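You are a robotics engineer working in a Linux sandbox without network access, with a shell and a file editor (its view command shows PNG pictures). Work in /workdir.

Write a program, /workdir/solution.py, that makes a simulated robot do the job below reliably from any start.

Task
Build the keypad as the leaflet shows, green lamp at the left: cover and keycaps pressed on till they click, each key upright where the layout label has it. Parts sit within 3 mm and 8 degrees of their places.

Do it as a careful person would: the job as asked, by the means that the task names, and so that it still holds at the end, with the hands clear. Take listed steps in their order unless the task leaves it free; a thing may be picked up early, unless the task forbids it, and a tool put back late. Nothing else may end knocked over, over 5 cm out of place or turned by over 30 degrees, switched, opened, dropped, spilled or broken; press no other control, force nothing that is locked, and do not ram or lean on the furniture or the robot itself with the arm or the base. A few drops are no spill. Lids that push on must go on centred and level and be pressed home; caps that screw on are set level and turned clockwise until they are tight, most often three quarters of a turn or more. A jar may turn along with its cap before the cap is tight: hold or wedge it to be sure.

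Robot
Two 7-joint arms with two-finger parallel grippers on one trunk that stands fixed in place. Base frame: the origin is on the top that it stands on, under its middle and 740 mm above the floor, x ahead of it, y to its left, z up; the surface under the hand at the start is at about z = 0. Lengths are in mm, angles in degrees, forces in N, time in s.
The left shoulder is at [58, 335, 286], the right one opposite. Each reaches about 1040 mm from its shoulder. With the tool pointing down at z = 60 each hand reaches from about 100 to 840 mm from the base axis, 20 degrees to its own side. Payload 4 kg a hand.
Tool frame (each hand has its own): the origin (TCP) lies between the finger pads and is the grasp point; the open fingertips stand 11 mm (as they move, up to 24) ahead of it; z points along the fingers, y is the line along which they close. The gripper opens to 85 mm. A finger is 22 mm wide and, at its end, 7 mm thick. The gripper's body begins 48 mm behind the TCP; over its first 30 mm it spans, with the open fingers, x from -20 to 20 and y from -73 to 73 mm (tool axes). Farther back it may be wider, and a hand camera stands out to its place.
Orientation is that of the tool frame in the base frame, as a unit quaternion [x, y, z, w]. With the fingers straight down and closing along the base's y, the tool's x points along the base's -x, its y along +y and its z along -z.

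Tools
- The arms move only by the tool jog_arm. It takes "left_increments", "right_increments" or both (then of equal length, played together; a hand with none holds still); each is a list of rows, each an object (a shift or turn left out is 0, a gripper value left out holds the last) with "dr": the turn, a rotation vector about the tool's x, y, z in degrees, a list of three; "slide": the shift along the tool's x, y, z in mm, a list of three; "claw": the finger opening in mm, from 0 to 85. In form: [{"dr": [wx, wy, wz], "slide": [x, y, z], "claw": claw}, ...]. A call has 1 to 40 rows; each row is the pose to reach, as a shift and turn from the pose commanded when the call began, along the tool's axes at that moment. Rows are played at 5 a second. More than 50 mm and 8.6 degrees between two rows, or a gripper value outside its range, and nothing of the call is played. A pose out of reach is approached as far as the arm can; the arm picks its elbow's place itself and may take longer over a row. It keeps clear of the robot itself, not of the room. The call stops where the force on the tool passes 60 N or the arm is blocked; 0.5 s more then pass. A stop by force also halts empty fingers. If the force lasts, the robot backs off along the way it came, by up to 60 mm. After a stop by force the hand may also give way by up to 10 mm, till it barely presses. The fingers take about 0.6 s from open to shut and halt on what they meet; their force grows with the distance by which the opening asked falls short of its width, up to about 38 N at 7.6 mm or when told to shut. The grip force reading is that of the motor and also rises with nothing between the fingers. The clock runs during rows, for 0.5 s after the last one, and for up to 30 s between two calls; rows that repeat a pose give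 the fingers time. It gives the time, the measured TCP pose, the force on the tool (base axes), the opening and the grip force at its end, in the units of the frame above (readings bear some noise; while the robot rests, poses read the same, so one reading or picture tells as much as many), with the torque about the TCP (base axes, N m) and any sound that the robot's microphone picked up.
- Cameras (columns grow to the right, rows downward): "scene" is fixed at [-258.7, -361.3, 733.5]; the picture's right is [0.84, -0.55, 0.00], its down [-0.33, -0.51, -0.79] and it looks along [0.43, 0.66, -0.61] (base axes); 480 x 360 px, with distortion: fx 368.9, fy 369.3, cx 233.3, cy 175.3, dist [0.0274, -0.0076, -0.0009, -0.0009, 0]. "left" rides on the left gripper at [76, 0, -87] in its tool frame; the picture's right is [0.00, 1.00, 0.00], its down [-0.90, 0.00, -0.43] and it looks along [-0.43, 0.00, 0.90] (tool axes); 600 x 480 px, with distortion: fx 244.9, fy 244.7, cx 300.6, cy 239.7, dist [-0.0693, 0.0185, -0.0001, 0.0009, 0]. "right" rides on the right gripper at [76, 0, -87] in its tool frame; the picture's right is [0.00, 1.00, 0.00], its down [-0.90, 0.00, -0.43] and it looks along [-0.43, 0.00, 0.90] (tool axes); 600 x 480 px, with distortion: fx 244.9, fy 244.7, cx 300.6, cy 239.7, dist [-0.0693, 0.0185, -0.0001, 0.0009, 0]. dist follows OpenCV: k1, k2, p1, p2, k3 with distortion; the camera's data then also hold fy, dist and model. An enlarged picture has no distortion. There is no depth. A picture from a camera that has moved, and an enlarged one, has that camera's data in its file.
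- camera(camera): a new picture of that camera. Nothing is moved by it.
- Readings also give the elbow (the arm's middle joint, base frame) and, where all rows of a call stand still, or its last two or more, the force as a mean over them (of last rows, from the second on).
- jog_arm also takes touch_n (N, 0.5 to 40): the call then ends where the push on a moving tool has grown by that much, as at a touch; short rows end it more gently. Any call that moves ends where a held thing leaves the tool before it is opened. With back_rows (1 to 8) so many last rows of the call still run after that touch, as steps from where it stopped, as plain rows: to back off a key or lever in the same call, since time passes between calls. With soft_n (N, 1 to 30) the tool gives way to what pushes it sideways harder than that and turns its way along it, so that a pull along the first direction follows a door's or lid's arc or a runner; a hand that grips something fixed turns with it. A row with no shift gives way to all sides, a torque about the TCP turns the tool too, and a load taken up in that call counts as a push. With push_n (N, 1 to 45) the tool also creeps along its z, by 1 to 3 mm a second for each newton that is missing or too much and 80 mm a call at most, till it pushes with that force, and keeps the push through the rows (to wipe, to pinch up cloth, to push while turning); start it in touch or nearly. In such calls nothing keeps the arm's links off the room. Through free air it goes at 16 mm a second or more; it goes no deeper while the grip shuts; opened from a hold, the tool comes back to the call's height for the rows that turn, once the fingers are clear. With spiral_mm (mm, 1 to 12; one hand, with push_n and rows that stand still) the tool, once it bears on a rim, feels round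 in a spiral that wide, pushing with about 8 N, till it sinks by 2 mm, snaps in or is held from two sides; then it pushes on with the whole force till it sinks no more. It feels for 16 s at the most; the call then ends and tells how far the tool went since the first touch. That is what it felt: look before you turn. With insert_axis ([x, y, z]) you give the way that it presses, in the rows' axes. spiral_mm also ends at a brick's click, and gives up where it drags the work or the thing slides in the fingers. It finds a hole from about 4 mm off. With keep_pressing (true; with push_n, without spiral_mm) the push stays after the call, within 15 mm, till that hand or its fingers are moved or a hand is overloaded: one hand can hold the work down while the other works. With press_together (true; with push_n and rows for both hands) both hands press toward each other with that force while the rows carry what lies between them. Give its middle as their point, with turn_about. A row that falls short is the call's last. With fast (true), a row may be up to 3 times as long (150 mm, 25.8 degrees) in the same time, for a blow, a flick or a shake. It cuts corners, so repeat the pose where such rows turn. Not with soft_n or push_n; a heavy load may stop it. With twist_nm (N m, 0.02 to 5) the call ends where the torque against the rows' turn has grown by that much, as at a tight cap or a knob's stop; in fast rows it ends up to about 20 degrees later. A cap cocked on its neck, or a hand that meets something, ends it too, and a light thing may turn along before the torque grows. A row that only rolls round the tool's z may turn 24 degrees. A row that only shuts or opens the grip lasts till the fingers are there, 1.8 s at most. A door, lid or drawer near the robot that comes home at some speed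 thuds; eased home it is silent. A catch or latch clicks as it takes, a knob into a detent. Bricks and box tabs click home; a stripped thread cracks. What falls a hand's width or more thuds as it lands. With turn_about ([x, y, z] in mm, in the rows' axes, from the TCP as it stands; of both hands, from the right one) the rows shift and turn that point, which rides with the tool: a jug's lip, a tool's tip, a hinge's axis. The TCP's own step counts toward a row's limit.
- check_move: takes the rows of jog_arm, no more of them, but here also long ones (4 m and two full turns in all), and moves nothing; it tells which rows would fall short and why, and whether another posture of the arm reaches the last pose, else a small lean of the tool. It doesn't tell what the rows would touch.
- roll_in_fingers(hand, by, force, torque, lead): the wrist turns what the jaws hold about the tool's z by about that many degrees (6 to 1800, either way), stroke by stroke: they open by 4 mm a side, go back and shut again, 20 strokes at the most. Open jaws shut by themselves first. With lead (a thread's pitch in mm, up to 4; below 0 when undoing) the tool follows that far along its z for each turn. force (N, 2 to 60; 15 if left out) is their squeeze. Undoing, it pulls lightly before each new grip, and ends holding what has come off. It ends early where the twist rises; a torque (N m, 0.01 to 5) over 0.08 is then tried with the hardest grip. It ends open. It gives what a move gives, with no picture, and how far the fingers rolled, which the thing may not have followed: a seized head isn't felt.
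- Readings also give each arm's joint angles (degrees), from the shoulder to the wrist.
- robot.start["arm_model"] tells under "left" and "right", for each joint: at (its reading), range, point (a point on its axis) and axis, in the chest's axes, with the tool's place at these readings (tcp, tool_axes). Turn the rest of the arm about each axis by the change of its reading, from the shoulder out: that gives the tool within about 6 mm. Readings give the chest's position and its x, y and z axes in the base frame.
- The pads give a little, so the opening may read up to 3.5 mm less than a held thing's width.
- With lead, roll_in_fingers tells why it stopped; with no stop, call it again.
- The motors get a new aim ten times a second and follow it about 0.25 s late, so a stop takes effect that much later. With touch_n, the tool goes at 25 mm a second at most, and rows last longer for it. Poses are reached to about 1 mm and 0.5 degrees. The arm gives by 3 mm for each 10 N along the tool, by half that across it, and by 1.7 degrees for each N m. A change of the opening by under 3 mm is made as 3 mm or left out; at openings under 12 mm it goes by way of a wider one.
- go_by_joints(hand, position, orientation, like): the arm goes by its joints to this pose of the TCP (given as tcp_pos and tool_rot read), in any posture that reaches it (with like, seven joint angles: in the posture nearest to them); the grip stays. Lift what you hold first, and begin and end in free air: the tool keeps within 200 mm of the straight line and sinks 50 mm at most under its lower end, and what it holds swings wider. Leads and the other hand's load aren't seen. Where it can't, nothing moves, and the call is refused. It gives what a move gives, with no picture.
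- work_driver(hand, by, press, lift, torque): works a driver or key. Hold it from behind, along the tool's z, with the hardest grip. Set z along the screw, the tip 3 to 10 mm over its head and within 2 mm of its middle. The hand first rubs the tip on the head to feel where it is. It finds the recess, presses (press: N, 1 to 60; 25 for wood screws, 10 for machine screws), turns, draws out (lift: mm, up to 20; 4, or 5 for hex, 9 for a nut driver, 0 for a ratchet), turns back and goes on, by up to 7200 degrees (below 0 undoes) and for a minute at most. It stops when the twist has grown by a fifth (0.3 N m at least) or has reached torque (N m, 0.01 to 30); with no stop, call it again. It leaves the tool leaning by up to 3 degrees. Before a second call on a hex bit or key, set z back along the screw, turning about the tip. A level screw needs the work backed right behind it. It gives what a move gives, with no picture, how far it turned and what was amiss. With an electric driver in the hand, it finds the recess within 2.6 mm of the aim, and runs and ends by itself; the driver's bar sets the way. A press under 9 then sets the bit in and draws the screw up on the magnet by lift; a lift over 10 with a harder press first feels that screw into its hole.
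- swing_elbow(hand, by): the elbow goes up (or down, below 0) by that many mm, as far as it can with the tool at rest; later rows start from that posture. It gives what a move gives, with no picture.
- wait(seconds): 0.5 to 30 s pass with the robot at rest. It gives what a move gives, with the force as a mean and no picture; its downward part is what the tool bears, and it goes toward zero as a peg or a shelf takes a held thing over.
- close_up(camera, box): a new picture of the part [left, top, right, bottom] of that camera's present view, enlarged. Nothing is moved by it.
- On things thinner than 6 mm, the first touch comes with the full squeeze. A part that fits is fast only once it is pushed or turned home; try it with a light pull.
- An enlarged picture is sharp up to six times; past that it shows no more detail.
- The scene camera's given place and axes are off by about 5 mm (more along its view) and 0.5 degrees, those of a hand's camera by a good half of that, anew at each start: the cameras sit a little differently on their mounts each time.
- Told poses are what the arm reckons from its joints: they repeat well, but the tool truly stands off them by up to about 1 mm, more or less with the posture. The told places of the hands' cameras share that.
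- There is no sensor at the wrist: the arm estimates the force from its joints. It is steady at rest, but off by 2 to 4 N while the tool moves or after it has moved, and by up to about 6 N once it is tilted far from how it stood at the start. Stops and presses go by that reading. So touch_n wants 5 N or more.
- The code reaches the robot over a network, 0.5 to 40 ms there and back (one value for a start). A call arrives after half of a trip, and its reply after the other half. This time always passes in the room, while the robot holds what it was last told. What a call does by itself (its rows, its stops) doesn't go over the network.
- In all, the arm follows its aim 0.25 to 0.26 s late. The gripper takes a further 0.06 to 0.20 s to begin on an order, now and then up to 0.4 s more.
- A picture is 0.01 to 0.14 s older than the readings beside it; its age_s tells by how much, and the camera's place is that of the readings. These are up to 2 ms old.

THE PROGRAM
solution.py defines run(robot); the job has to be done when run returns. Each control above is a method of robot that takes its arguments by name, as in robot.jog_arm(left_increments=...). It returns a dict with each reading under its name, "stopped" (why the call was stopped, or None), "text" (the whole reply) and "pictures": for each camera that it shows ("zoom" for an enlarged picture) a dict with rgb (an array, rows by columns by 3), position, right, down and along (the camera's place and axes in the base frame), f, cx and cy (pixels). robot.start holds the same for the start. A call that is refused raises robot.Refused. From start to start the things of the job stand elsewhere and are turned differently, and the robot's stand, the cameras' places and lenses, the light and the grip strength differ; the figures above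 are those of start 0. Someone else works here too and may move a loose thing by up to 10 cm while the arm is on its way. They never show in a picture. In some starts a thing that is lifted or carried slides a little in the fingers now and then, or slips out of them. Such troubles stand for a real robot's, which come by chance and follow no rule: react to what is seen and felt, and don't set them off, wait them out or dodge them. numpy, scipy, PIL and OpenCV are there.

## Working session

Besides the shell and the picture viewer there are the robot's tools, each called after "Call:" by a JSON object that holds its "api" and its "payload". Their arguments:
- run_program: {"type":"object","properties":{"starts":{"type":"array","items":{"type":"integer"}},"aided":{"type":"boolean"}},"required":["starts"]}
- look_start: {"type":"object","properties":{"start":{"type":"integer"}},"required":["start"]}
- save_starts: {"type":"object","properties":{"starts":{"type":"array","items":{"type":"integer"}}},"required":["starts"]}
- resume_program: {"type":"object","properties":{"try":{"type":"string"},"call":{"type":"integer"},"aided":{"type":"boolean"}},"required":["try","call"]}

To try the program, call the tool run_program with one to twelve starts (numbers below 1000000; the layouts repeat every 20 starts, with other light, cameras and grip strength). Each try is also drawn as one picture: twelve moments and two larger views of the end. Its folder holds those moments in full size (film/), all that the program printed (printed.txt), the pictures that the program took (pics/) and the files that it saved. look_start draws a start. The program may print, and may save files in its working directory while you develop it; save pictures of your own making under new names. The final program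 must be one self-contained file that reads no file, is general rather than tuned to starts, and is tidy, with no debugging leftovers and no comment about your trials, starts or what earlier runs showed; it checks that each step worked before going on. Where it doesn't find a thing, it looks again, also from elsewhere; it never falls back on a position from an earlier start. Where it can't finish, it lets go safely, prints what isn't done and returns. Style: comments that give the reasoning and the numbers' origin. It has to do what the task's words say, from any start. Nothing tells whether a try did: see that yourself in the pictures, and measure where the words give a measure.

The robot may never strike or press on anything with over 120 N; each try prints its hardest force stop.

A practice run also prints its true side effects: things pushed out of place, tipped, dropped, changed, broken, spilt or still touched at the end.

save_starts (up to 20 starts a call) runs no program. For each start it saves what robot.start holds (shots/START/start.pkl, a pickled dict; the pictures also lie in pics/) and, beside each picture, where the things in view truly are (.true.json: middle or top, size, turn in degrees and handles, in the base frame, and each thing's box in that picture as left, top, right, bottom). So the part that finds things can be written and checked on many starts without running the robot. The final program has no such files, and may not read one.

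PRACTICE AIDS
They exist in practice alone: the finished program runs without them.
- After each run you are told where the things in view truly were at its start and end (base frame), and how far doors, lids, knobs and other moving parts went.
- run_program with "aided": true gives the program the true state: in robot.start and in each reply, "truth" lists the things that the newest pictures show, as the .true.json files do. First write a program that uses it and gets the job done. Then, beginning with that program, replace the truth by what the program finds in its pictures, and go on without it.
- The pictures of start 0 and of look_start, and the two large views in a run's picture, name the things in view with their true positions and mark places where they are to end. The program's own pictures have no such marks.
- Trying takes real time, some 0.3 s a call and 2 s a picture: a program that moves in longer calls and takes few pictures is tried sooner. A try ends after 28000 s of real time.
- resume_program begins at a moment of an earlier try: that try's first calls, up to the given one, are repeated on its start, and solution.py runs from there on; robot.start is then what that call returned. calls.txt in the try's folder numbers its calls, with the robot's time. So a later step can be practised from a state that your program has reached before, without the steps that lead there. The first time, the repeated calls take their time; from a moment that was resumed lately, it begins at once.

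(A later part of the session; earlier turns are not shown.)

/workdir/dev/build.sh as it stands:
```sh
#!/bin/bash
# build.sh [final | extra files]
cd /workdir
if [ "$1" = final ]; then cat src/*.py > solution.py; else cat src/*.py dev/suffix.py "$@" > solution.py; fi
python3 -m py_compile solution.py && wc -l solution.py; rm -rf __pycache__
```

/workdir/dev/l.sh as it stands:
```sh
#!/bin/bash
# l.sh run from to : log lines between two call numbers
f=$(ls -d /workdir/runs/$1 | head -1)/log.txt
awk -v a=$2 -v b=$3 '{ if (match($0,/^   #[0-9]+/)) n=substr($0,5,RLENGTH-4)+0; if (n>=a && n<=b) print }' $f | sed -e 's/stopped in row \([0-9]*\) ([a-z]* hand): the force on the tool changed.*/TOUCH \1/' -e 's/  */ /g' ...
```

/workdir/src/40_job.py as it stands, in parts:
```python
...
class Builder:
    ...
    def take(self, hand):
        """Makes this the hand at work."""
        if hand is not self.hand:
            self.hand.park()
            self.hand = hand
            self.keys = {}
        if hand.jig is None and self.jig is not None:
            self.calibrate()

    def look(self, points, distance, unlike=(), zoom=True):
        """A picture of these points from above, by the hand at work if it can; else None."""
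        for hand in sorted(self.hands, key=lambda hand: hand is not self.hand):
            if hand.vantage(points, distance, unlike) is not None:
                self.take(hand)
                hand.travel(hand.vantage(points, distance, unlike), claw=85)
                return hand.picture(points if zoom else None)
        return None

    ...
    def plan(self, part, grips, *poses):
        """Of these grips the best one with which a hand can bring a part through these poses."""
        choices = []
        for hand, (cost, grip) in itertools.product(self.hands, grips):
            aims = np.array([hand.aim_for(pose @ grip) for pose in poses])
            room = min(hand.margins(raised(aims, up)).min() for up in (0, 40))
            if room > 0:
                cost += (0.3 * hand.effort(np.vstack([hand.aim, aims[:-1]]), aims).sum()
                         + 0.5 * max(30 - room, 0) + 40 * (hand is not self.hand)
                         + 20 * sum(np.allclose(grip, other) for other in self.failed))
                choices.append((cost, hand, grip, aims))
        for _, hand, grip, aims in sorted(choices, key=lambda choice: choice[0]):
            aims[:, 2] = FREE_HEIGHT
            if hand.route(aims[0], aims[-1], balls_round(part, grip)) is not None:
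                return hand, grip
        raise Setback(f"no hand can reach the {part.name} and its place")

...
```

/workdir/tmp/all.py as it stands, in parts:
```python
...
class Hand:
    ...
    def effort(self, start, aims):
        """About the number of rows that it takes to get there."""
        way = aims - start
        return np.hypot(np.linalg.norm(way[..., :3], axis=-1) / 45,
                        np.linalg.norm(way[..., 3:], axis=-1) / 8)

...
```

```bash
cd /workdir; python3 - <<'E'
import re
p='src/40_job.py'; s=open(p).read()
s=s.replace("""            self.hand = hand
            self.keys = {}
""","""            self.hand = hand
""")
s=s.replace("""            if room > 0:
                cost += (0.3 * hand.effort(np.vstack([hand.aim, aims[:-1]]), aims).sum()
                         + 0.5 * max(30 - room, 0) + 40 * (hand is not self.hand)
""","""            if room > -10:      # at a pinch: every margin has 15 mm or more to spare
                cost += (0.3 * hand.effort(np.vstack([hand.aim, aims[:-1]]), aims).sum()
                         + 0.5 * max(30 - room, 0) + 60 * (room < 0) + 40 * (hand is not self.hand)
""")
s=s.replace("""        if hand is not self.hand:
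            self.take(hand)
            return False
        self.failed.append(grip)
        seat""","""        self.take(hand)
        self.failed.append(grip)
        seat""")
open(p,'w').write(s)
E
python3 tmp/e2.py | cut -c1-220; dev/build.sh
```

```text
0 ov lr lr l- l- | jig lr | bac l- l-20 | cir l- l-20 | dom l- l-20 | cov lr l-20 tray lr {'l-12': 11, 'l-32': 1} margin0 [np.float64(37.0), np.float64(54.0)]
1 ov lr lr l- -- | jig lr | bac l- l-20 | cir l- l-20 | dom l- l-20 | cov lr l-20 tray lr {'l-12': 12} margin0 [np.float64(-11.0), np.float64(43.0)]
2 ov lr lr l- -- | jig lr | cir l- l-20 | dom l- l-20 | cov lr l-20 tray lr {'l-12': 12, 'l10': 1} margin0 [np.float64(-31.0), np.float64(11.0)]
3 ov lr lr l- l- | jig lr | bac l- l-20 | cir l- l-20 | dom l- l-20 | cov lr l-20 tray lr {'l-12': 12} margin0 [np.float64(-2.0), np.float64(49.0)]
4 ov lr lr l- l- | jig lr | bac l- l-20 | cir l- l-20 | dom l- l-20 | cov lr l-20 tray lr {'l-12': 12} margin0 [np.float64(4.0), np.float64(59.0)]
5 ov lr lr l- -r | jig lr | bac lr l-20 | cir lr l-20 | dom lr l-20 | cov lr l-20 tray l- {'l-12': 5, 'l10': 4, 'l20': 2, 'r-32': 1} margin0 [np.float64(30.0), np.float64(34.0)]
6 ov lr lr l- l- | jig l- | bac l- l-20 | cir l- l-20 | dom l- l-20 | cov lr l-20 tray lr {'l-12': 12} margin0 [np.float64(35.0), np.float64(63.0)]
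7 ov lr lr l- -r | jig lr | bac lr r-20 | cir lr l-20 | dom lr l-20 | cov lr l-20 tray l- {'l-12': 2, 'l10': 5, 'l20': 3, 'r-32': 2} margin0 [np.float64(53.0), np.float64(42.0)]
8 ov lr lr l- l- | jig l- | bac l- l-12 | cir l- l-12 | dom l- l-12 | cov l- l-20 tray lr {'l-12': 7, 'l-22': 3, 'l10': 2} margin0 [np.float64(-5.0), np.float64(60.0)]
9 ov lr lr l- l- | jig l- | bac l- l-4 | cir l- l-12 | dom l- l-12 | cov l- l-20 tray lr {'l-12': 7, 'l-22': 4, 'l10': 1} margin0 [np.float64(40.0), np.float64(58.0)]
10 ov lr lr l- l- | jig lr | bac l- l-20 | cir l- l-20 | dom l- l-20 | cov lr l-20 tray lr {'l-12': 12} margin0 [np.float64(25.0), np.float64(60.0)]
11 ov lr lr l- l- | jig lr | cir l- l-20 | dom l- l-20 | cov lr l-20 tray lr {'l-12': 12, 'l10': 1} margin0 [np.float64(27.0), np.float64(57.0)]
12 ov lr lr l- l- | jig lr | bac l- l-20 | cir l- l-20 | dom l- l-20 | cov lr l-20 tray lr {'l-12': 12} margin0 [np.float64(10.0), np.float64(58.0)]
13 ov lr lr l- -- | jig lr | cir lr l-20 | dom l- l-20 | cov lr l-20 tray lr {'l-12': 8, 'l10': 5} margin0 [np.float64(59.0), np.float64(-5.0)]
14 ov lr lr l- -- | jig lr | bac l- l-34 | cir l- l-20 | dom l- l-12 | cov lr l-20 tray lr {'l-12': 12} margin0 [np.float64(-5.0), np.float64(57.0)]
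15 ov lr lr l- l- | jig lr | bac l- l-20 | cir l- l-20 | dom l- l-20 | cov lr l-20 tray lr {'l-12': 12} margin0 [np.float64(16.0), np.float64(59.0)]
16 ov lr lr l- lr | jig lr | cir lr l-20 | dom lr l-20 | cov lr l-20 tray lr {'l20': 2, 'l30': 4, 'r-12': 5, 'r10': 2} margin0 [np.float64(16.0), np.float64(18.0)]
17 ov lr lr l- l- | jig l- | bac l- l-20 | cir l- l-20 | dom l- l-20 | cov lr l-20 tray lr {'l-12': 12} margin0 [np.float64(16.0), np.float64(54.0)]
18 ov lr lr l- l- | jig l- | bac l- l-20 | cir l- l-20 | dom l- l-20 | cov lr l-20 tray lr {'l-12': 11, 'l10': 1} margin0 [np.float64(42.0), np.float64(60.0)]
19 ov lr lr l- -- | jig lr | bac l- l-20 | cir l- l-20 | dom l- l-20 | cov lr l-20 tray lr {'l-12': 6, 'l10': 6} margin0 [np.float64(-41.0), np.float64(20.0)]
1473 solution.py
```

Call:
{"api": "run_program", "payload": {"starts": [14], "aided": true}}

```text
start 14: the program ran to its end; ended at 674 s after 451 calls; force stops 0; side effects: none; picture: runs/037_start14/film.png
truly, at the start (base frame, mm): keypad back plate middle [116.0, 573.0, 7.0], turned -133.0 degrees; keypad circuit sheet middle [382.0, 530.0, 28.0], turned -91.0 degrees; rubber dome sheet middle [300.0, 534.0, 31.0], turned -89.0 degrees; keypad cover middle [386.0, 321.0, 8.0], turned -109.0 degrees; keycap middle [152.0, -121.0, 12.0], turned -93.0 degrees; keycap middle [105.0, -120.0, 12.0], turned -88.0 degrees; keycap middle [203.0, -122.0, 12.0], turned -90.0 degrees; keycap middle [108.0, -17.0, 12.0], turned -96.0 degrees; keycap middle [252.0, -126.0, 12.0], turned -90.0 degrees; keycap middle [206.0, -24.0, 12.0], turned -87.0 degrees; keycap middle [204.0, -74.0, 12.0], turned -89.0 degrees; keycap middle [106.0, -66.0, 12.0], turned -93.0 degrees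; keycap middle [159.0, 31.0, 12.0], turned -88.0 degrees; keycap middle [258.0, 26.0, 12.0], turned -90.0 degrees; keycap middle [157.0, -70.0, 12.0], turned -96.0 degrees; keycap middle [111.0, 32.0, 12.0], turned -92.0 degrees
truly, at the end (base frame, mm): keypad back plate middle [276.0, 232.0, 19.0], turned -90.0 degrees; keypad cover middle [276.0, 238.0, 28.0], turned -90.0 degrees; keycap middle [289.0, 332.0, 38.0], turned -89.0 degrees; keycap middle [289.0, 305.0, 38.0], turned -88.0 degrees; keycap middle [289.0, 278.0, 38.0], turned -89.0 degrees; keycap middle [289.0, 251.0, 38.0], turned -89.0 degrees; keycap middle [289.0, 224.0, 38.0], turned -90.0 degrees; keycap middle [289.0, 197.0, 38.0], turned -90.0 degrees; keycap middle [289.0, 170.0, 38.0], turned -90.0 degrees; keycap middle [289.0, 143.0, 38.0], turned -91.0 degrees; keycap middle [262.0, 333.0, 38.0], turned -90.0 degrees; keycap middle [262.0, 306.0, 38.0], turned -90.0 degrees; keycap middle [262.0, 279.0, 38.0], turned -89.0 degrees; keycap middle [262.0, 252.0, 38.0], turned -87.0 degrees; keycap middle [262.0, 225.0, 38.0], turned -90.0 degrees; keycap middle [262.0, 198.0, 38.0], turned -88.0 degrees
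#447 The keypad is built.
calls 451 real s 1056
```

View /workdir/runs/037_start14/film.png

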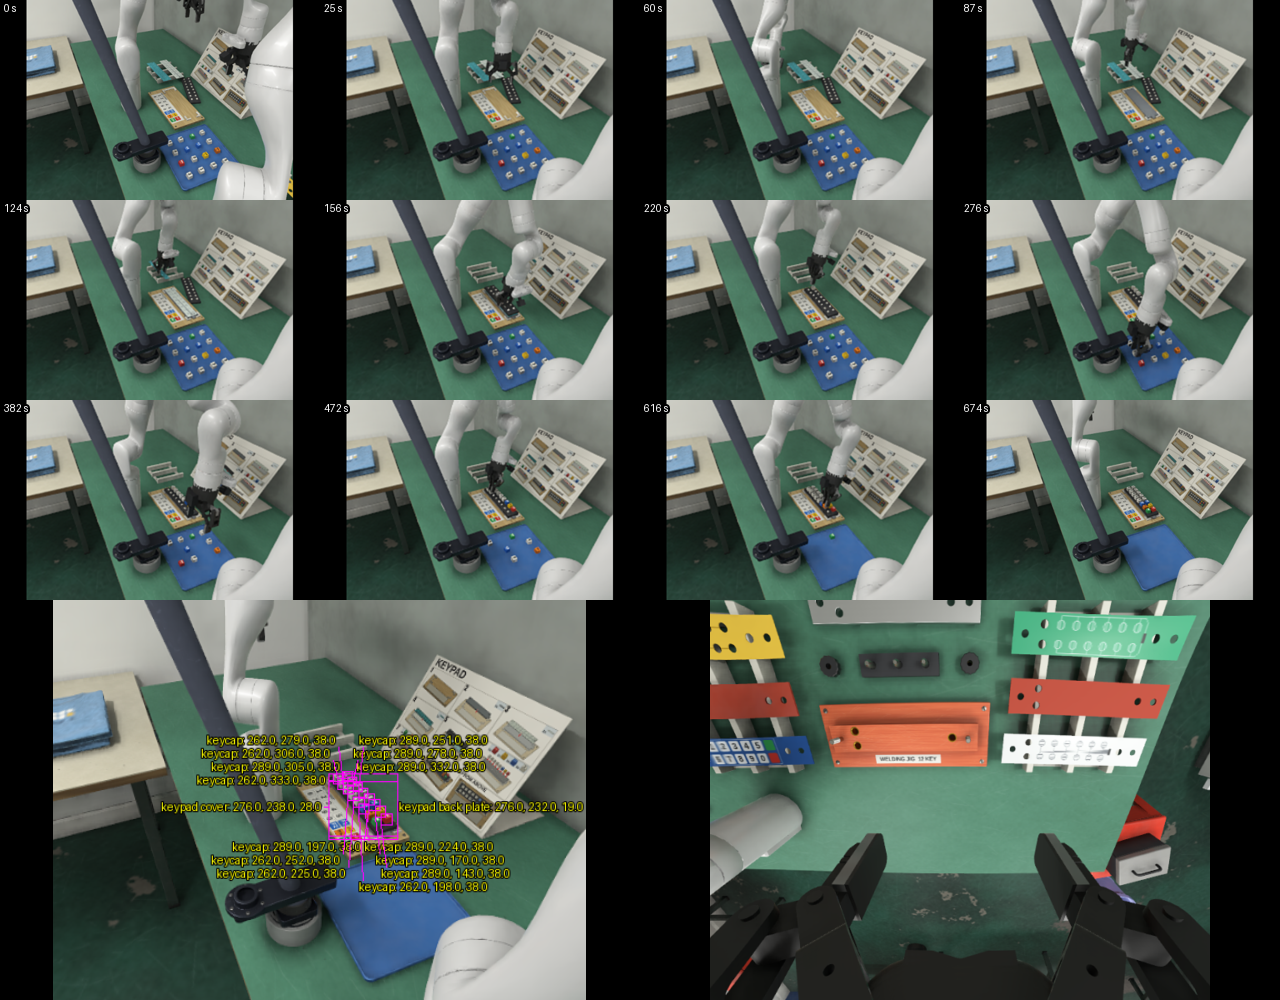

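```bash
cd /workdir; grep '!!' runs/037*/log.txt; dev/l.sh '037*' 1 135 200 | grep -v close_up
```

```text
!! The keypad is built.
 #1 camera 
 #2 camera 
 #3 t=2.8 r 11 [ 427.1 -249.1 260.7 -68.31 -4.58] F [-1.5, 0.7, 0.2] w 85.3 0.1 j [34, 12, 22, 103, 0, 66, 99] 
 #4 t=5.5 r 10 [ 441.6 -519.6 277.2 -135.08 -8.05] F [-0.3, -0.2, 0.7] w 85.3 0.1 j [8, 22, 42, 90, -7, 75, 79] 
 #5 t=6.7 r swing_elbow [ 442. -519. 276.5 -134.92 -8.1 ] F [-0.9, -0.5, 1.2] w 85.3 0.1 j [2, 21, 33, 89, -4, 74, 75] right hand out of reach, approached as far as the arm can: row 1
 #6 t=9.2 r 10 [ 199.8 -730. 299. -180. 0. ] F [-1.2, -0.9, -0.1] w 85.3 0.1 j [-37, 20, 47, 89, -15, 77, 86] 
 #7 t=10.3 r swing_elbow [ 200.1 -729.9 299.2 -180. 0. ] F [-1.0, -0.6, 0.6] w 85.3 0.1 j [-44, 18, 37, 89, -11, 76, 82] right hand out of reach, approached as far as the arm can: row 1
 #8 t=13.5 l 13 [431. 417.7 315.7 -81.63 -8.12] F [0.8, 1.5, 0.4] w 85.3 0.0 j [-1, 12, 23, 93, -12, 79, -72] 
 #9 t=16.6 l 13 [ 352.9 349.3 298.6 -164.93 -15.64] F [0.7, 2.0, 1.5] w 85.3 0.0 j [0, 11, 8, 98, -3, 87, -6] 
 #10 camera 
 measure jig 8 [245.32 239.37 -0.28 90.35 0.05 -0.2 ] ('vs guess', array([ 0.37, 0.68, -0.28, 0.35, 0.05, -0.2 ])) 
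== calibrating on the jig
 #11 t=19.2 l 9 [ 246.4 239. 150.3 -179.85 -15.98] F [0.2, 2.5, -0.2] w 85.3 0.0 j [15, 13, -3, 129, -6, 53, -15] 
 measure jig 10 [244.85 238.45 0.49 -89.85 0.16 0.28] ('vs guess', array([ 0.92, -0.48, 0.77, -0.2 , 0.22, 0.09])) 
 #13 t=20.6 l 4 [ 246.8 239. 151.8 -179.85 -15.98] F [0.3, 2.2, -0.5] w 85.3 0.0 j [15, 13, -3, 129, -6, 53, -15] 
 measure jig 10 [244.91 238.65 0.43 -89.85 0.17 0.19] ('vs guess', array([-0.21, 0.06, 0.43, -0.01, 0.17, 0.19])) 
 #15 t=21.9 l 4 [ 247. 237.6 150.5 -180.37 -16.21] F [-1.0, 2.4, -0.4] w 85.3 0.1 j [16, 13, -3, 129, -5, 54, -15] 
 measure jig 10 [244.81 238.7 0.35 -89.88 0.21 0.24] ('vs guess', array([-0.05, -0.09, 0.35, -0.02, 0.21, 0.24])) 
 #17 t=24.7 l 11 [ 287.8 266.2 121. -117.83 -2.48] F [0.0, 0.2, -1.0] w 85.3 0.1 j [22, 10, 11, 139, -8, 32, -66] 
 #18 t=27.2 l 10 [275. 298. 108.9 -59.72 10.17] F [-0.1, 0.3, -0.3] w 85.3 0.1 j [41, 16, 28, 138, 0, 35, -134] 
 #20 t=30.2 l 12 [ 273.7 250.5 102.8 -135.18 1.6 ] F [0.7, 1.6, -0.4] w 85.3 0.1 j [26, 12, 4, 143, 1, 24, -68] 
 #21 t=33.1 l 12 [ 266.3 197.4 95.7 -217.56 -7.98] F [-0.6, 2.7, 0.2] w 85.3 0.1 j [18, 21, -19, 132, 12, 36, -9] 
 #22 t=35.8 l 11 [ 252.5 154.8 90.4 -284.92 -16.22] F [0.1, 2.6, -0.1] w 85.3 0.1 j [34, 28, -29, 129, 35, 45, 14] 
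 #23 t=36.9 l swing_elbow [ 252.4 155. 90.6 -284.82 -16.12] F [0.2, 2.4, -0.1] w 85.3 0.0 j [41, 26, -20, 129, 30, 42, 20] left hand out of reach, approached as far as the arm can: row 1
 calibrate [ 0.42 -0.09 1.25 0.08 0.11 -0.28] [274.5 237.84 0.01 -89.84 0. 0. ]
 #25 t=40.0 l 12 [ 260.8 253. 92.5 -345.22 10.09] F [1.7, 0.8, -0.2] w 85.3 0.0 j [-32, 34, -62, 136, 36, 41, 107] 
 #26 t=42.6 l swing_elbow [ 260.8 253.7 92.1 -345.22 10.09] F [1.0, 1.5, 0.6] w 85.3 0.0 j [5, 19, -10, 137, -3, 32, 153] left hand out of reach, approached as far as the arm can: row 1
== laying the back plate
 measure back plate 8 [120.83 578.65 1.74 47.72 -0.06 0.3 ] ('vs guess', array([ 2.6 , -0.05, 1.74, -0.28, -0.06, 0.3 ])) [([116.0, 573.0, 7.0], -133.0, 0, [0.0, 15.0])]
 #28 t=45.9 l 11 [ 214.8 456.7 103. -279.04 11.71] F [2.9, 0.2, 1.0] w 85.3 0.1 j [-38, 16, 13, 139, -16, 37, 164] 
 #29 t=48.5 l 11 [ 67.8 609.7 111. -210.04 10.02] F [1.8, 1.2, -0.5] w 85.3 0.0 j [-69, 22, 36, 129, -29, 44, 157] 
 #30 t=49.8 l swing_elbow [ 68.1 609.8 111. -210.14 9.88] F [0.7, 1.6, -0.8] w 85.3 0.0 j [-79, 20, 22, 129, -23, 42, 150] left hand out of reach, approached as far as the arm can: row 1
 measure back plate 8 [ 120.25 576.43 0.38 -132.49 0.3 -0.04] ('vs guess', array([ 2.03, 1.07, -1.35, -0.21, 0.25, 0.26])) [([116.0, 573.0, 7.0], -133.0, 0, [0.0, 15.0])]
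 sight_jig [-0. 0. 0. -0.]
 #32 t=52.0 l 8 [ 110.6 610.7 101. -171.11 -11.98] F [-0.7, 1.4, 0.3] w 63.2 0.0 j [-28, 29, 55, 130, -20, 38, 88] 
 #33 t=54.0 l swing_elbow [ 110.3 610.9 100.3 -171.12 -11.86] F [0.5, 1.9, -0.4] w 63.2 0.1 j [-54, 22, 20, 129, 6, 35, 58] left hand out of reach, approached as far as the arm can: row 1
 #34 t=56.1 l 8 [ 152.2 611. 49.5 -132.55 -33.79] F [2.1, 0.3, 2.1] w 63.2 0.0 j [-46, 48, 25, 105, -7, 63, 27] 
 #35 t=57.1 l swing_elbow [ 152.2 611.3 49.4 -132.72 -33.73] F [2.0, 0.4, 2.3] w 63.2 0.0 j [-51, 47, 18, 105, -2, 62, 22] left hand out of reach, approached as far as the arm can: row 1
 measure back plate 5 [ 120.39 576.26 -0.77 -132.45 -0.04 -0.06] ('vs guess', array([ 0.04, 0.21, -1.15, 0.04, -0.35, -0.02])) [([116.0, 573.0, 7.0], -133.0, 0, [0.0, 15.0])]
 #37 t=59.9 l 11 [ 153.1 611.7 23.8 -132.37 -34.09] F [1.9, 1.1, 2.1] w 63.2 0.1 j [-51, 50, 18, 104, -3, 60, 22] 
 #38 t=61.2 l 2 [ 153.2 611.8 24. -132.25 -33.98] F [2.2, 1.0, 2.6] w 55.9 41.9 j [-51, 50, 18, 104, -3, 60, 22] 
 #39 t=62.7 l 5 [ 153.2 611.7 35.5 -132.35 -33.99] F [1.6, 1.0, -1.0] w 55.9 41.8 j [-51, 49, 18, 104, -3, 61, 22] 
 #40 t=65.8 l 13 [273.9 285.9 56.4 -89.69 -34.05] F [1.0, -0.3, 0.0] w 55.9 42.4 j [-29, 36, 3, 144, -59, 36, 1] 
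 measure back plate 6 [274.2 237.31 32.09 -90.12 -0.07 -0.26] ('vs guess', array([ 0.19, 0.08, 0.39, -0.43, -0.02, -0.17])) [([274.0, 233.0, 39.0], -90.0, 0, [32.0, 47.0])]
 sight_jig [ 1.04 0.64 -0.15 0.03]
 #42 t=66.8 l 2 [275. 285.7 44.5 -89.77 -34.03] F [1.1, 0.6, -0.3] w 55.9 42.0 j [-30, 38, 2, 144, -62, 34, 4] 
 measure back plate 6 [275.38 236.77 20.63 -89.95 -0.34 -0.3 ] ('vs guess', array([ 0.36, 0.13, 0.46, 0.24, -0.29, -0.06])) [([275.0, 232.0, 27.0], -90.0, 0, [20.0, 35.0])]
 sight_jig [ 0.23 0.04 -0.19 0.02]
 #44 t=67.8 l 2 [274.9 285.4 45.3 -89.26 -33.62] F [1.3, 1.0, -0.2] w 55.9 43.0 j [-30, 38, 2, 144, -64, 33, 5] 
 #45 t=68.7 l 2 [275.1 285.6 44.6 -89.77 -34.03] F [1.7, 0.9, -0.5] w 55.9 42.7 j [-30, 38, 2, 144, -62, 34, 4] 
 #46 t=69.6 l 2 [273.7 285. 44.5 -89.7 -33.44] F [1.5, 1.8, -0.7] w 55.9 42.1 j [-30, 38, 2, 144, -63, 33, 5] 
 #47 t=70.5 l 2 [274.8 285.6 45. -89.27 -33.54] F [1.7, 1.1, -0.7] w 55.9 42.6 j [-29, 38, 2, 144, -63, 34, 4] 
 #48 t=74.3 l 17 [275.2 285.1 36.5 -89.59 -33.95] F [1.2, -0.1, 1.0] w 55.9 41.9 j [-30, 40, 1, 144, -65, 33, 7] TOUCH 16
 #49 t=75.4 l 2 [274.5 286.1 36. -89.56 -33.46] F [1.8, 0.8, -1.4] w 64.0 0.0 j [-30, 40, 1, 144, -65, 32, 7] 
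 #50 t=76.9 l 5 [275. 286.1 51.2 -89.56 -33.46] F [1.3, 1.3, -2.0] w 64.0 0.2 j [-29, 36, 3, 144, -61, 35, 2] 
 #51 t=79.0 l 8 [ 263.7 260.9 98.1 -134.54 -24.63] F [1.6, 1.8, 1.5] w 85.3 0.1 j [-2, 24, 4, 133, -25, 45, -19] 
 #52 t=81.1 l 8 [ 250.8 236.8 106.3 -180.34 -16.1 ] F [3.2, 1.8, 0.2] w 84.8 0.0 j [16, 20, -4, 132, -6, 44, -14] 
 measure back plate 8 [275.17 237.87 13.57 -89.76 -0.16 1.47] ('vs guess', array([-1.27, -0. , 1.89, 0.03, -0.16, 1.47])) [([275.0, 232.0, 19.0], -90.0, 0, [12.0, 27.0])]
 sight_jig [ 0.38 0.03 -0.08 -0.01]
== laying the circuit sheet
 measure circuit sheet 8 [382.58 531.78 30.9 89.26 -0.02 0.15] ('vs guess', array([ 0.03, 0.47, 2.9 , -0.74, -0.02, 0.15])) [([382.0, 530.0, 28.0], -91.0, 0, [28.0, 29.0])]
 #54 t=84.1 l 10 [ 319.8 533. 102.7 -179.89 9.76] F [0.4, 0.9, -0.2] w 84.8 0.0 j [-48, 19, -4, 132, -14, 22, 57] 
 measure circuit sheet 8 [381.61 529.94 28.22 -90.87 -0.15 -0.11] ('vs guess', array([ 1.86, -0.94, -2.68, -0.13, -0.16, 0.05])) [([382.0, 530.0, 28.0], -91.0, 0, [28.0, 29.0])]
 sight_jig [ 0.25 0.47 0.01 -0.03]
 #56 t=86.7 l 8 [ 351.1 507.3 96. -225.59 -5.03] F [-0.6, 0.7, -0.7] w 64.0 0.0 j [-30, 25, -3, 122, 11, 35, 63] 
 #57 t=88.8 l 8 [ 380.8 484.5 71.6 -270.49 -19.62] F [0.2, 1.4, 0.2] w 64.0 0.0 j [-7, 29, 3, 129, 45, 26, 59] 
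 measure circuit sheet 5 [381.3 529.75 27.97 -90.79 0.19 -0.09] ('vs guess', array([ 0.19, -0.3 , -0.25, 0.07, 0.33, 0.01])) [([382.0, 530.0, 28.0], -91.0, 0, [28.0, 29.0])]
 #59 t=91.4 l 10 [ 380.5 484.6 48.3 -270.94 -20.28] F [0.3, 1.0, -0.2] w 64.0 0.1 j [-3, 33, 8, 130, 50, 21, 53] 
 #60 t=92.9 l 2 [ 380.5 484.6 48.4 -270.94 -20.28] F [0.1, 0.7, 0.0] w 48.9 17.0 j [-3, 33, 8, 130, 50, 21, 53] 
 #61 t=94.4 l 5 [ 380.2 484.3 60.4 -270.97 -20.28] F [0.1, 0.6, -3.4] w 48.9 16.9 j [-4, 31, 6, 129, 48, 24, 55] 
 #62 t=96.9 l 10 [ 276.1 193.4 60.2 -269.6 -19.87] F [-1.1, 1.4, -0.5] w 48.9 16.4 j [41, 32, -10, 129, 28, 39, 15] 
 measure circuit sheet 8 [275.51 238.23 39. -89.49 -0.42 0.24] ('vs guess', array([ 0.17, -0.31, -0.45, 0.11, -0.29, 0.17])) [([276.0, 239.0, 40.0], -90.0, 1, [38.0, 41.0])]
 sight_jig [ 0.37 -0.15 -0.07 -0.03]
 #64 t=97.9 l 2 [ 275.8 192.9 49.9 -269.97 -20.36] F [-1.0, 0.6, 0.6] w 48.9 16.3 j [42, 34, -9, 129, 30, 38, 14] 
 measure circuit sheet 8 [275.87 238.1 29.42 -89.98 0.23 -0.13] ('vs guess', array([-0.18, 0.46, 0.33, -0.12, 0.15, -0.14])) [([276.0, 238.0, 30.0], -90.0, 0, [29.0, 30.0])]
 sight_jig [-0.04 0.04 -0.06 0.04]
 #66 t=98.9 l 2 [ 274.6 192.3 50.1 -269.55 -20.2 ] F [0.2, 1.1, 1.0] w 48.9 16.4 j [42, 33, -9, 129, 30, 38, 13] 
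 #67 t=99.8 l 2 [ 275.8 193.1 49.8 -269.97 -20.36] F [-0.8, 1.2, 0.7] w 48.9 16.2 j [42, 34, -9, 129, 30, 38, 14] 
 #68 t=100.7 l 2 [ 274.8 192.7 50.5 -269.47 -20.19] F [-0.9, 1.7, 1.2] w 48.9 16.3 j [42, 33, -9, 129, 30, 38, 13] 
 #69 t=101.8 l 2 [ 275.3 192.8 49.6 -269.8 -19.78] F [-0.9, 1.2, 0.4] w 48.9 16.7 j [41, 33, -9, 129, 30, 38, 14] 
 #70 t=103.9 l 8 [ 274.8 193. 45.3 -269.88 -19.79] F [-0.2, 0.9, 0.8] w 48.9 16.4 j [42, 34, -9, 129, 30, 37, 13] 
 #71 t=105.0 l 2 [ 274.8 193. 45.3 -269.88 -19.79] F [-0.3, 1.0, 1.0] w 58.3 0.0 j [42, 34, -9, 129, 30, 37, 13] 
 #72 t=106.6 l 5 [ 275.3 192.9 61.1 -269.88 -19.79] F [0.3, 0.6, -2.3] w 58.3 0.1 j [40, 31, -10, 129, 28, 40, 15] 
 #73 t=108.7 l 8 [ 262.6 215.6 100.3 -225.03 -17.82] F [1.4, 1.5, -0.3] w 85.3 0.1 j [30, 24, -6, 127, 8, 47, 4] 
 #74 t=110.8 l 8 [ 251.7 237.4 110.7 -179.64 -16.21] F [0.8, 0.2, 0.6] w 85.3 0.1 j [20, 19, 2, 132, -8, 45, -11] 
 measure circuit sheet 8 [274.4 238.34 20.05 -89.96 0.05 0.08] ('vs guess', array([-0.42, -0.63, 0.17, -0.22, 0.05, 0.08])) [([275.0, 238.0, 20.0], -90.0, 0, [20.0, 21.0])]
 sight_jig [ 0.21 0.12 -0.01 -0.02]
== laying the dome sheet
 measure dome sheet 8 [300.94 535.57 30.35 91.25 -0.16 0.16] ('vs guess', array([-2.19, -1.88, 2.35, 1.25, -0.16, 0.16])) [([300.0, 534.0, 31.0], -89.0, 0, [28.0, 34.0])]
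 #76 t=114.3 l 11 [ 239.7 535.8 102.6 -180.34 10.1 ] F [0.4, 1.1, 0.3] w 85.3 0.2 j [-65, 15, -7, 140, -19, 21, 76] 
 measure dome sheet 8 [299.96 533.34 28.08 -88.89 -0.15 -0.16] ('vs guess', array([ 2.21, -1.02, -2.27, -0.14, -0.31, 0. ])) [([300.0, 534.0, 31.0], -89.0, 0, [28.0, 34.0])]
 sight_jig [ 0.21 0.27 0.03 -0.01]
 #78 t=116.9 l 8 [ 271.2 512.3 96.3 -224.56 -0.87] F [-0.3, 2.0, -0.8] w 64.5 0.1 j [-46, 19, -7, 134, 6, 28, 78] 
 #79 t=119.0 l 8 [ 301. 488.3 73.2 -268.59 -11.77] F [-0.1, 0.4, 1.3] w 64.5 0.2 j [-22, 23, -1, 139, 39, 19, 73] 
 measure dome sheet 5 [299.15 533.75 27.76 -88.82 0.24 -0.15] ('vs guess', array([-0.43, -0.8 , -0.32, 0.07, 0.39, 0.01])) [([300.0, 534.0, 31.0], -89.0, 0, [28.0, 34.0])]
 #81 t=121.6 l 10 [ 300.2 489.5 48.8 -269.02 -12.26] F [-0.2, 1.6, 2.4] w 64.5 0.1 j [-15, 28, 8, 141, 46, 10, 67] 
 #82 t=122.7 l 2 [ 300.4 489.4 49.1 -269.02 -12.18] F [0.4, 1.0, 3.5] w 25.9 6.3 j [-15, 27, 8, 141, 46, 11, 67] 
 #83 t=124.2 l 5 [ 300. 488.9 60.3 -269.02 -12.34] F [-0.8, 1.2, -0.7] w 25.9 5.0 j [-18, 25, 4, 140, 43, 14, 69] 
 #84 t=126.7 l 10 [ 275.2 194.2 62.2 -269.85 -11.94] F [1.4, 1.2, 0.3] w 25.9 5.4 j [32, 28, -13, 134, 29, 31, 18] 
 measure dome sheet 8 [274.82 238.36 40.89 -89.59 -0.18 0.08] ('vs guess', array([ 0.12, -0.3 , 0.22, 0.25, -0.12, -0.02])) [([275.0, 239.0, 43.0], -90.0, 0, [40.0, 47.0])]
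 sight_jig [ 0.26 -0.03 -0.09 -0.01]
 #86 t=127.7 l 2 [ 275. 194.1 49.7 -269.77 -11.77] F [0.5, 0.2, -0.5] w 25.9 5.7 j [34, 30, -12, 134, 31, 28, 16] 
 measure dome sheet 8 [274.84 238.53 28.47 -89.52 -0.44 0.06] ('vs guess', array([-0.33, 0.28, 0.21, -0.01, -0.09, -0.03])) [([275.0, 239.0, 31.0], -90.0, 0, [27.0, 35.0])]
 sight_jig [-0.01 0.22 -0.12 -0.03]
 #88 t=128.7 l 2 [ 276. 193.6 49.5 -270.3 -12.5] F [0.6, 0.5, -1.4] w 25.9 5.1 j [34, 30, -12, 134, 31, 30, 17] 
 #89 t=129.6 l 2 [ 275.5 192.6 49.4 -269.86 -12.26] F [0.8, 1.5, -1.2] w 25.9 5.5 j [34, 30, -12, 134, 31, 29, 16] 
 #90 t=130.5 l 2 [ 275.1 193.9 49.3 -269.86 -12.26] F [0.7, 0.9, -1.7] w 25.9 5.2 j [34, 30, -11, 134, 31, 29, 16] 
 #91 t=131.4 l 2 [ 275. 193.6 49.2 -270.29 -12.02] F [0.0, 1.2, -1.4] w 25.9 5.3 j [33, 30, -12, 134, 31, 29, 17] 
 #92 t=132.7 l 2 [ 274.8 193.1 49.4 -270.29 -12.02] F [0.3, 1.1, -1.5] w 62.4 0.1 j [33, 30, -12, 134, 31, 29, 17] 
 #93 t=134.2 l 5 [ 275.1 193.4 63.5 -270.38 -11.93] F [0.5, 1.1, -1.7] w 62.4 0.1 j [32, 28, -14, 133, 29, 32, 20] 
 #94 t=136.3 l 8 [ 263.3 215.2 101.4 -225.14 -13.99] F [3.6, 0.5, -0.2] w 85.3 0.1 j [26, 22, -10, 129, 9, 43, 3] 
 #95 t=138.4 l 8 [ 251.3 237.7 112.4 -179.9 -15.87] F [1.6, 0.4, -0.9] w 85.3 0.0 j [17, 19, -1, 132, -6, 45, -14] 
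 measure dome sheet 8 [275.42 236.81 21.23 -90.02 0.52 -0.34] ('vs guess', array([ 1.17, 0.09, 0.63, -0.24, 0.52, -0.34])) [([276.0, 238.0, 24.0], -90.0, 0, [21.0, 26.0])]
 sight_jig [ 0.3 0.11 0.13 -0.04]
== laying the cover
 measure cover 8 [386.57 323.26 -0.49 71.06 -0.21 -0.11] ('vs guess', array([ 1.6 , -0.03, -0.49, -0.94, -0.21, -0.11])) [([386.0, 321.0, 8.0], -109.0, 0, [0.0, 16.0])]
 #97 t=140.6 l 6 [ 350.6 324. 120.8 -180. -3.44] F [0.7, 0.7, -1.3] w 85.3 0.1 j [4, 18, 4, 127, -2, 39, 1] 
 measure cover 8 [ 384.75 320.69 -0.76 -108.93 -0.15 0.3 ] ('vs guess', array([ 3.03, -0.89, -0.25, 0.01, -0.37, 0.18])) [([386.0, 321.0, 8.0], -109.0, 0, [0.0, 16.0])]
 sight_jig [ 0.54 0.32 -0.06 -0.04]
 #99 t=143.0 l 9 [ 360.3 300.4 104.8 -234.43 -11.8 ] F [1.0, 2.4, -0.6] w 63.2 0.0 j [8, 24, -6, 122, 15, 44, 28] 
 #100 t=145.3 l 9 [ 369.5 277.5 48.7 -289.02 -19.75] F [0.9, 1.9, 1.4] w 63.2 0.1 j [25, 32, -4, 131, 49, 29, 34] 
 measure cover 5 [ 385.22 321.43 -0.52 -108.97 0.27 0.15] ('vs guess', array([-0.86, 0.21, 0.24, -0.04, 0.42, -0.14])) [([386.0, 321.0, 8.0], -109.0, 0, [0.0, 16.0])]
 #102 t=147.9 l 10 [ 371.1 278.8 24.3 -288.94 -20.08] F [0.6, 1.9, 1.3] w 63.2 0.1 j [29, 37, 0, 132, 54, 25, 28] 
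 #103 t=149.0 l 2 [ 371.1 278.7 24.4 -288.94 -20.08] F [1.0, 1.6, 1.8] w 55.9 42.9 j [29, 37, 0, 132, 54, 25, 28] 
 #104 t=150.5 l 5 [ 370.9 278.8 36.2 -288.97 -20.11] F [0.5, 1.8, -1.3] w 55.9 44.0 j [27, 35, -2, 131, 52, 27, 31] 
 #105 t=152.4 l 7 [ 275. 192.5 64. -269.88 -20.11] F [1.0, 1.9, 0.5] w 55.9 43.0 j [40, 31, -12, 128, 29, 41, 14] 
 measure cover 6 [274.51 236.95 39.2 -89.68 0.16 -0.41] ('vs guess', array([ 0.57, -0.3 , 0.09, 0.19, 0.05, -0.18])) [([275.0, 237.0, 48.0], -90.0, 0, [39.0, 56.0])]
 sight_jig [ 0.34 -0.02 0. -0.01]
 #107 t=153.4 l 2 [ 275.9 193.2 55.7 -269.98 -19.87] F [0.5, 1.0, 0.3] w 55.9 43.5 j [40, 32, -11, 129, 30, 39, 13] 
 measure cover 6 [275.71 237.64 30.58 -89.71 -0.09 -0.02] ('vs guess', array([-0.1 , -0.01, -0.13, 0.08, -0.01, -0.17])) [([276.0, 238.0, 39.0], -90.0, 0, [30.0, 48.0])]
 sight_jig [ 0.11 0.03 0.03 -0.03]
 #109 t=154.3 l 2 [ 275.8 192.2 55.3 -270.38 -19.95] F [0.4, 1.2, 0.1] w 55.9 42.8 j [40, 33, -11, 129, 30, 39, 14] 
 #110 t=155.3 l 2 [ 275.3 192.5 54.9 -270.46 -20.12] F [0.9, 1.1, 0.3] w 55.9 43.9 j [40, 33, -11, 129, 30, 39, 13] 
 #111 t=156.2 l 2 [ 275.1 192.5 54.6 -269.96 -19.79] F [1.0, 0.9, 0.8] w 55.9 43.0 j [40, 32, -11, 129, 30, 38, 13] 
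 #112 t=157.1 l 2 [ 275.2 192.3 55.4 -269.89 -19.87] F [1.1, 0.9, 0.0] w 55.9 43.7 j [40, 33, -11, 129, 30, 39, 13] 
 #113 t=161.0 l 17 [ 275.7 192.8 45.7 -270.16 -20.2 ] F [1.6, 1.1, 3.1] w 55.9 42.4 j [41, 34, -10, 129, 31, 37, 12] 
 #114 t=162.1 l 2 [ 275.4 192.8 44.5 -270.16 -20.2 ] F [1.3, 0.8, 0.8] w 64.0 0.1 j [41, 34, -10, 129, 32, 37, 12] 
 #115 t=163.6 l 5 [ 275.5 192.6 59.4 -270.16 -20.2 ] F [0.2, 0.4, -2.1] w 64.5 0.0 j [40, 32, -11, 128, 30, 40, 13] 
 #116 t=165.7 l 8 [ 297.9 215.3 99.3 -314.97 -11.79] F [-0.3, 0.7, 0.2] w 85.3 0.0 j [21, 18, -22, 138, 40, 30, 57] 
 #117 t=167.8 l 8 [318.1 236.6 107.6 -0.12 -2.86] F [0.4, 1.4, 0.4] w 85.3 0.1 j [-21, 24, -53, 135, 38, 33, 118] 
 #118 t=169.4 l swing_elbow [317.9 236.5 107.5 -0.12 -2.86] F [0.9, 1.1, -0.2] w 85.3 0.0 j [-4, 18, -30, 136, 21, 28, 137] left hand out of reach, approached as far as the arm can: row 1
 measure cover 8 [274.86 238.25 20.95 -90.01 -0.23 0.86] ('vs guess', array([-1.2 , -0.4 , 0.91, -0.06, -0.23, 0.86])) [([276.0, 237.0, 29.0], -90.0, 0, [21.0, 37.0])]
 sight_jig [-0.22 -0.16 -0.13 -0.03]
== pressing the cover on
 #120 t=172.8 l 14 [ 293.9 237.3 99.4 -266.02 -6.73] F [-0.1, 1.5, -0.2] w 0.0 35.2 j [28, 18, 0, 136, 11, 31, 48] 
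 #121 t=175.9 l 13 [ 271. 238.6 75.9 -180.37 -10.21] F [-1.1, 1.2, 1.5] w 0.0 35.2 j [30, 23, 14, 136, -15, 33, -3] 
 #122 t=176.8 l 2 [ 270.2 237.9 69.1 -179.9 -9.76] F [0.8, 1.5, 0.9] w 0.0 35.2 j [30, 24, 14, 136, -17, 30, -2] 
 #123 t=178.0 l 3 [ 271.1 238. 58.6 -179.86 -9.98] F [1.4, 0.3, 0.9] w 0.0 35.1 j [28, 26, 13, 137, -19, 28, 1] 
 #124 t=180.1 l 8 [ 271.6 237.5 56. -179.86 -9.76] F [0.0, 1.3, 19.3] w 0.0 33.7 j [28, 27, 12, 137, -19, 27, 1] 
 #125 t=181.4 l 4 [ 271. 237.3 54.8 -179.84 -9.76] F [-1.7, 0.3, 25.9] w 0.0 33.5 j [28, 27, 12, 137, -19, 27, 1] heard: snap
 #126 t=183.7 l 9 [ 271.2 238.1 68.6 -179.97 -9.87] F [1.2, 1.4, -0.5] w 0.0 35.7 j [29, 24, 14, 136, -17, 30, -1] 
== checking the cover
 #127 t=185.2 l 5 [ 266.3 238.6 147.6 -179.77 -16.21] F [-0.3, 0.6, -0.4] w 84.8 0.0 j [31, 15, 17, 127, -10, 55, -7] 
 measure cover 8 [274.65 237.37 19.48 -89.95 -0.08 0.53] ('vs guess', array([ 0.87, -0.23, -1.48, 0.05, 0.16, -0.32])) [([276.0, 237.0, 28.0], -90.0, 0, [20.0, 36.0])]
 sight_jig [ 0.24 -0.2 -0.01 0.04]
== key 1 of the far row
 #129 t=188.2 l 12 [ 179.1 -62.3 301.7 -179.91 9.98] F [1.1, 3.1, 0.0] w 84.8 0.1 j [82, 13, 2, 94, 10, 72, -83] 
 #130 camera 
 #131 t=190.0 l 6 [ 163.8 -49.6 179.5 -180. -2.86] F [1.0, 1.4, -0.5] w 84.8 0.1 j [72, 21, 0, 107, -3, 54, -70] 
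 keys {0: [153, -121, 4, -93], 1: [105, -120, 4, -86], 2: [204, -121, 4, -91], 3: [108, -16, 4, -96], 4: [252, -125, 4, -91], 5: [206, -23, 4, -87], 6: [204, -73, 4, -90], 8: [113, 33, 4, 88], 9: [258
 #133 t=197.2 l 6 [ 155.1 -120.9 56.4 -183.14 -12.07] F [1.9, 1.0, 1.6] w 31.6 0.0 j [67, 42, -6, 98, -10, 45, -60] 
 read 0 0.93 other 0.65 [ 152.59 -121.13 4. -93.81 0. 0. ] vs guess [ 0.44 0.07 -0.88] [([152.0, -121.0, 12.0], -93.0, 0, [4.0, 19.0])]
 #135 t=199.8 l 9 [ 155.1 -121.1 37. -183.67 -12.17] F [0.9, 1.1, 0.9] w 31.6 0.0 j [66, 44, -6, 99, -11, 42, -59] 
```

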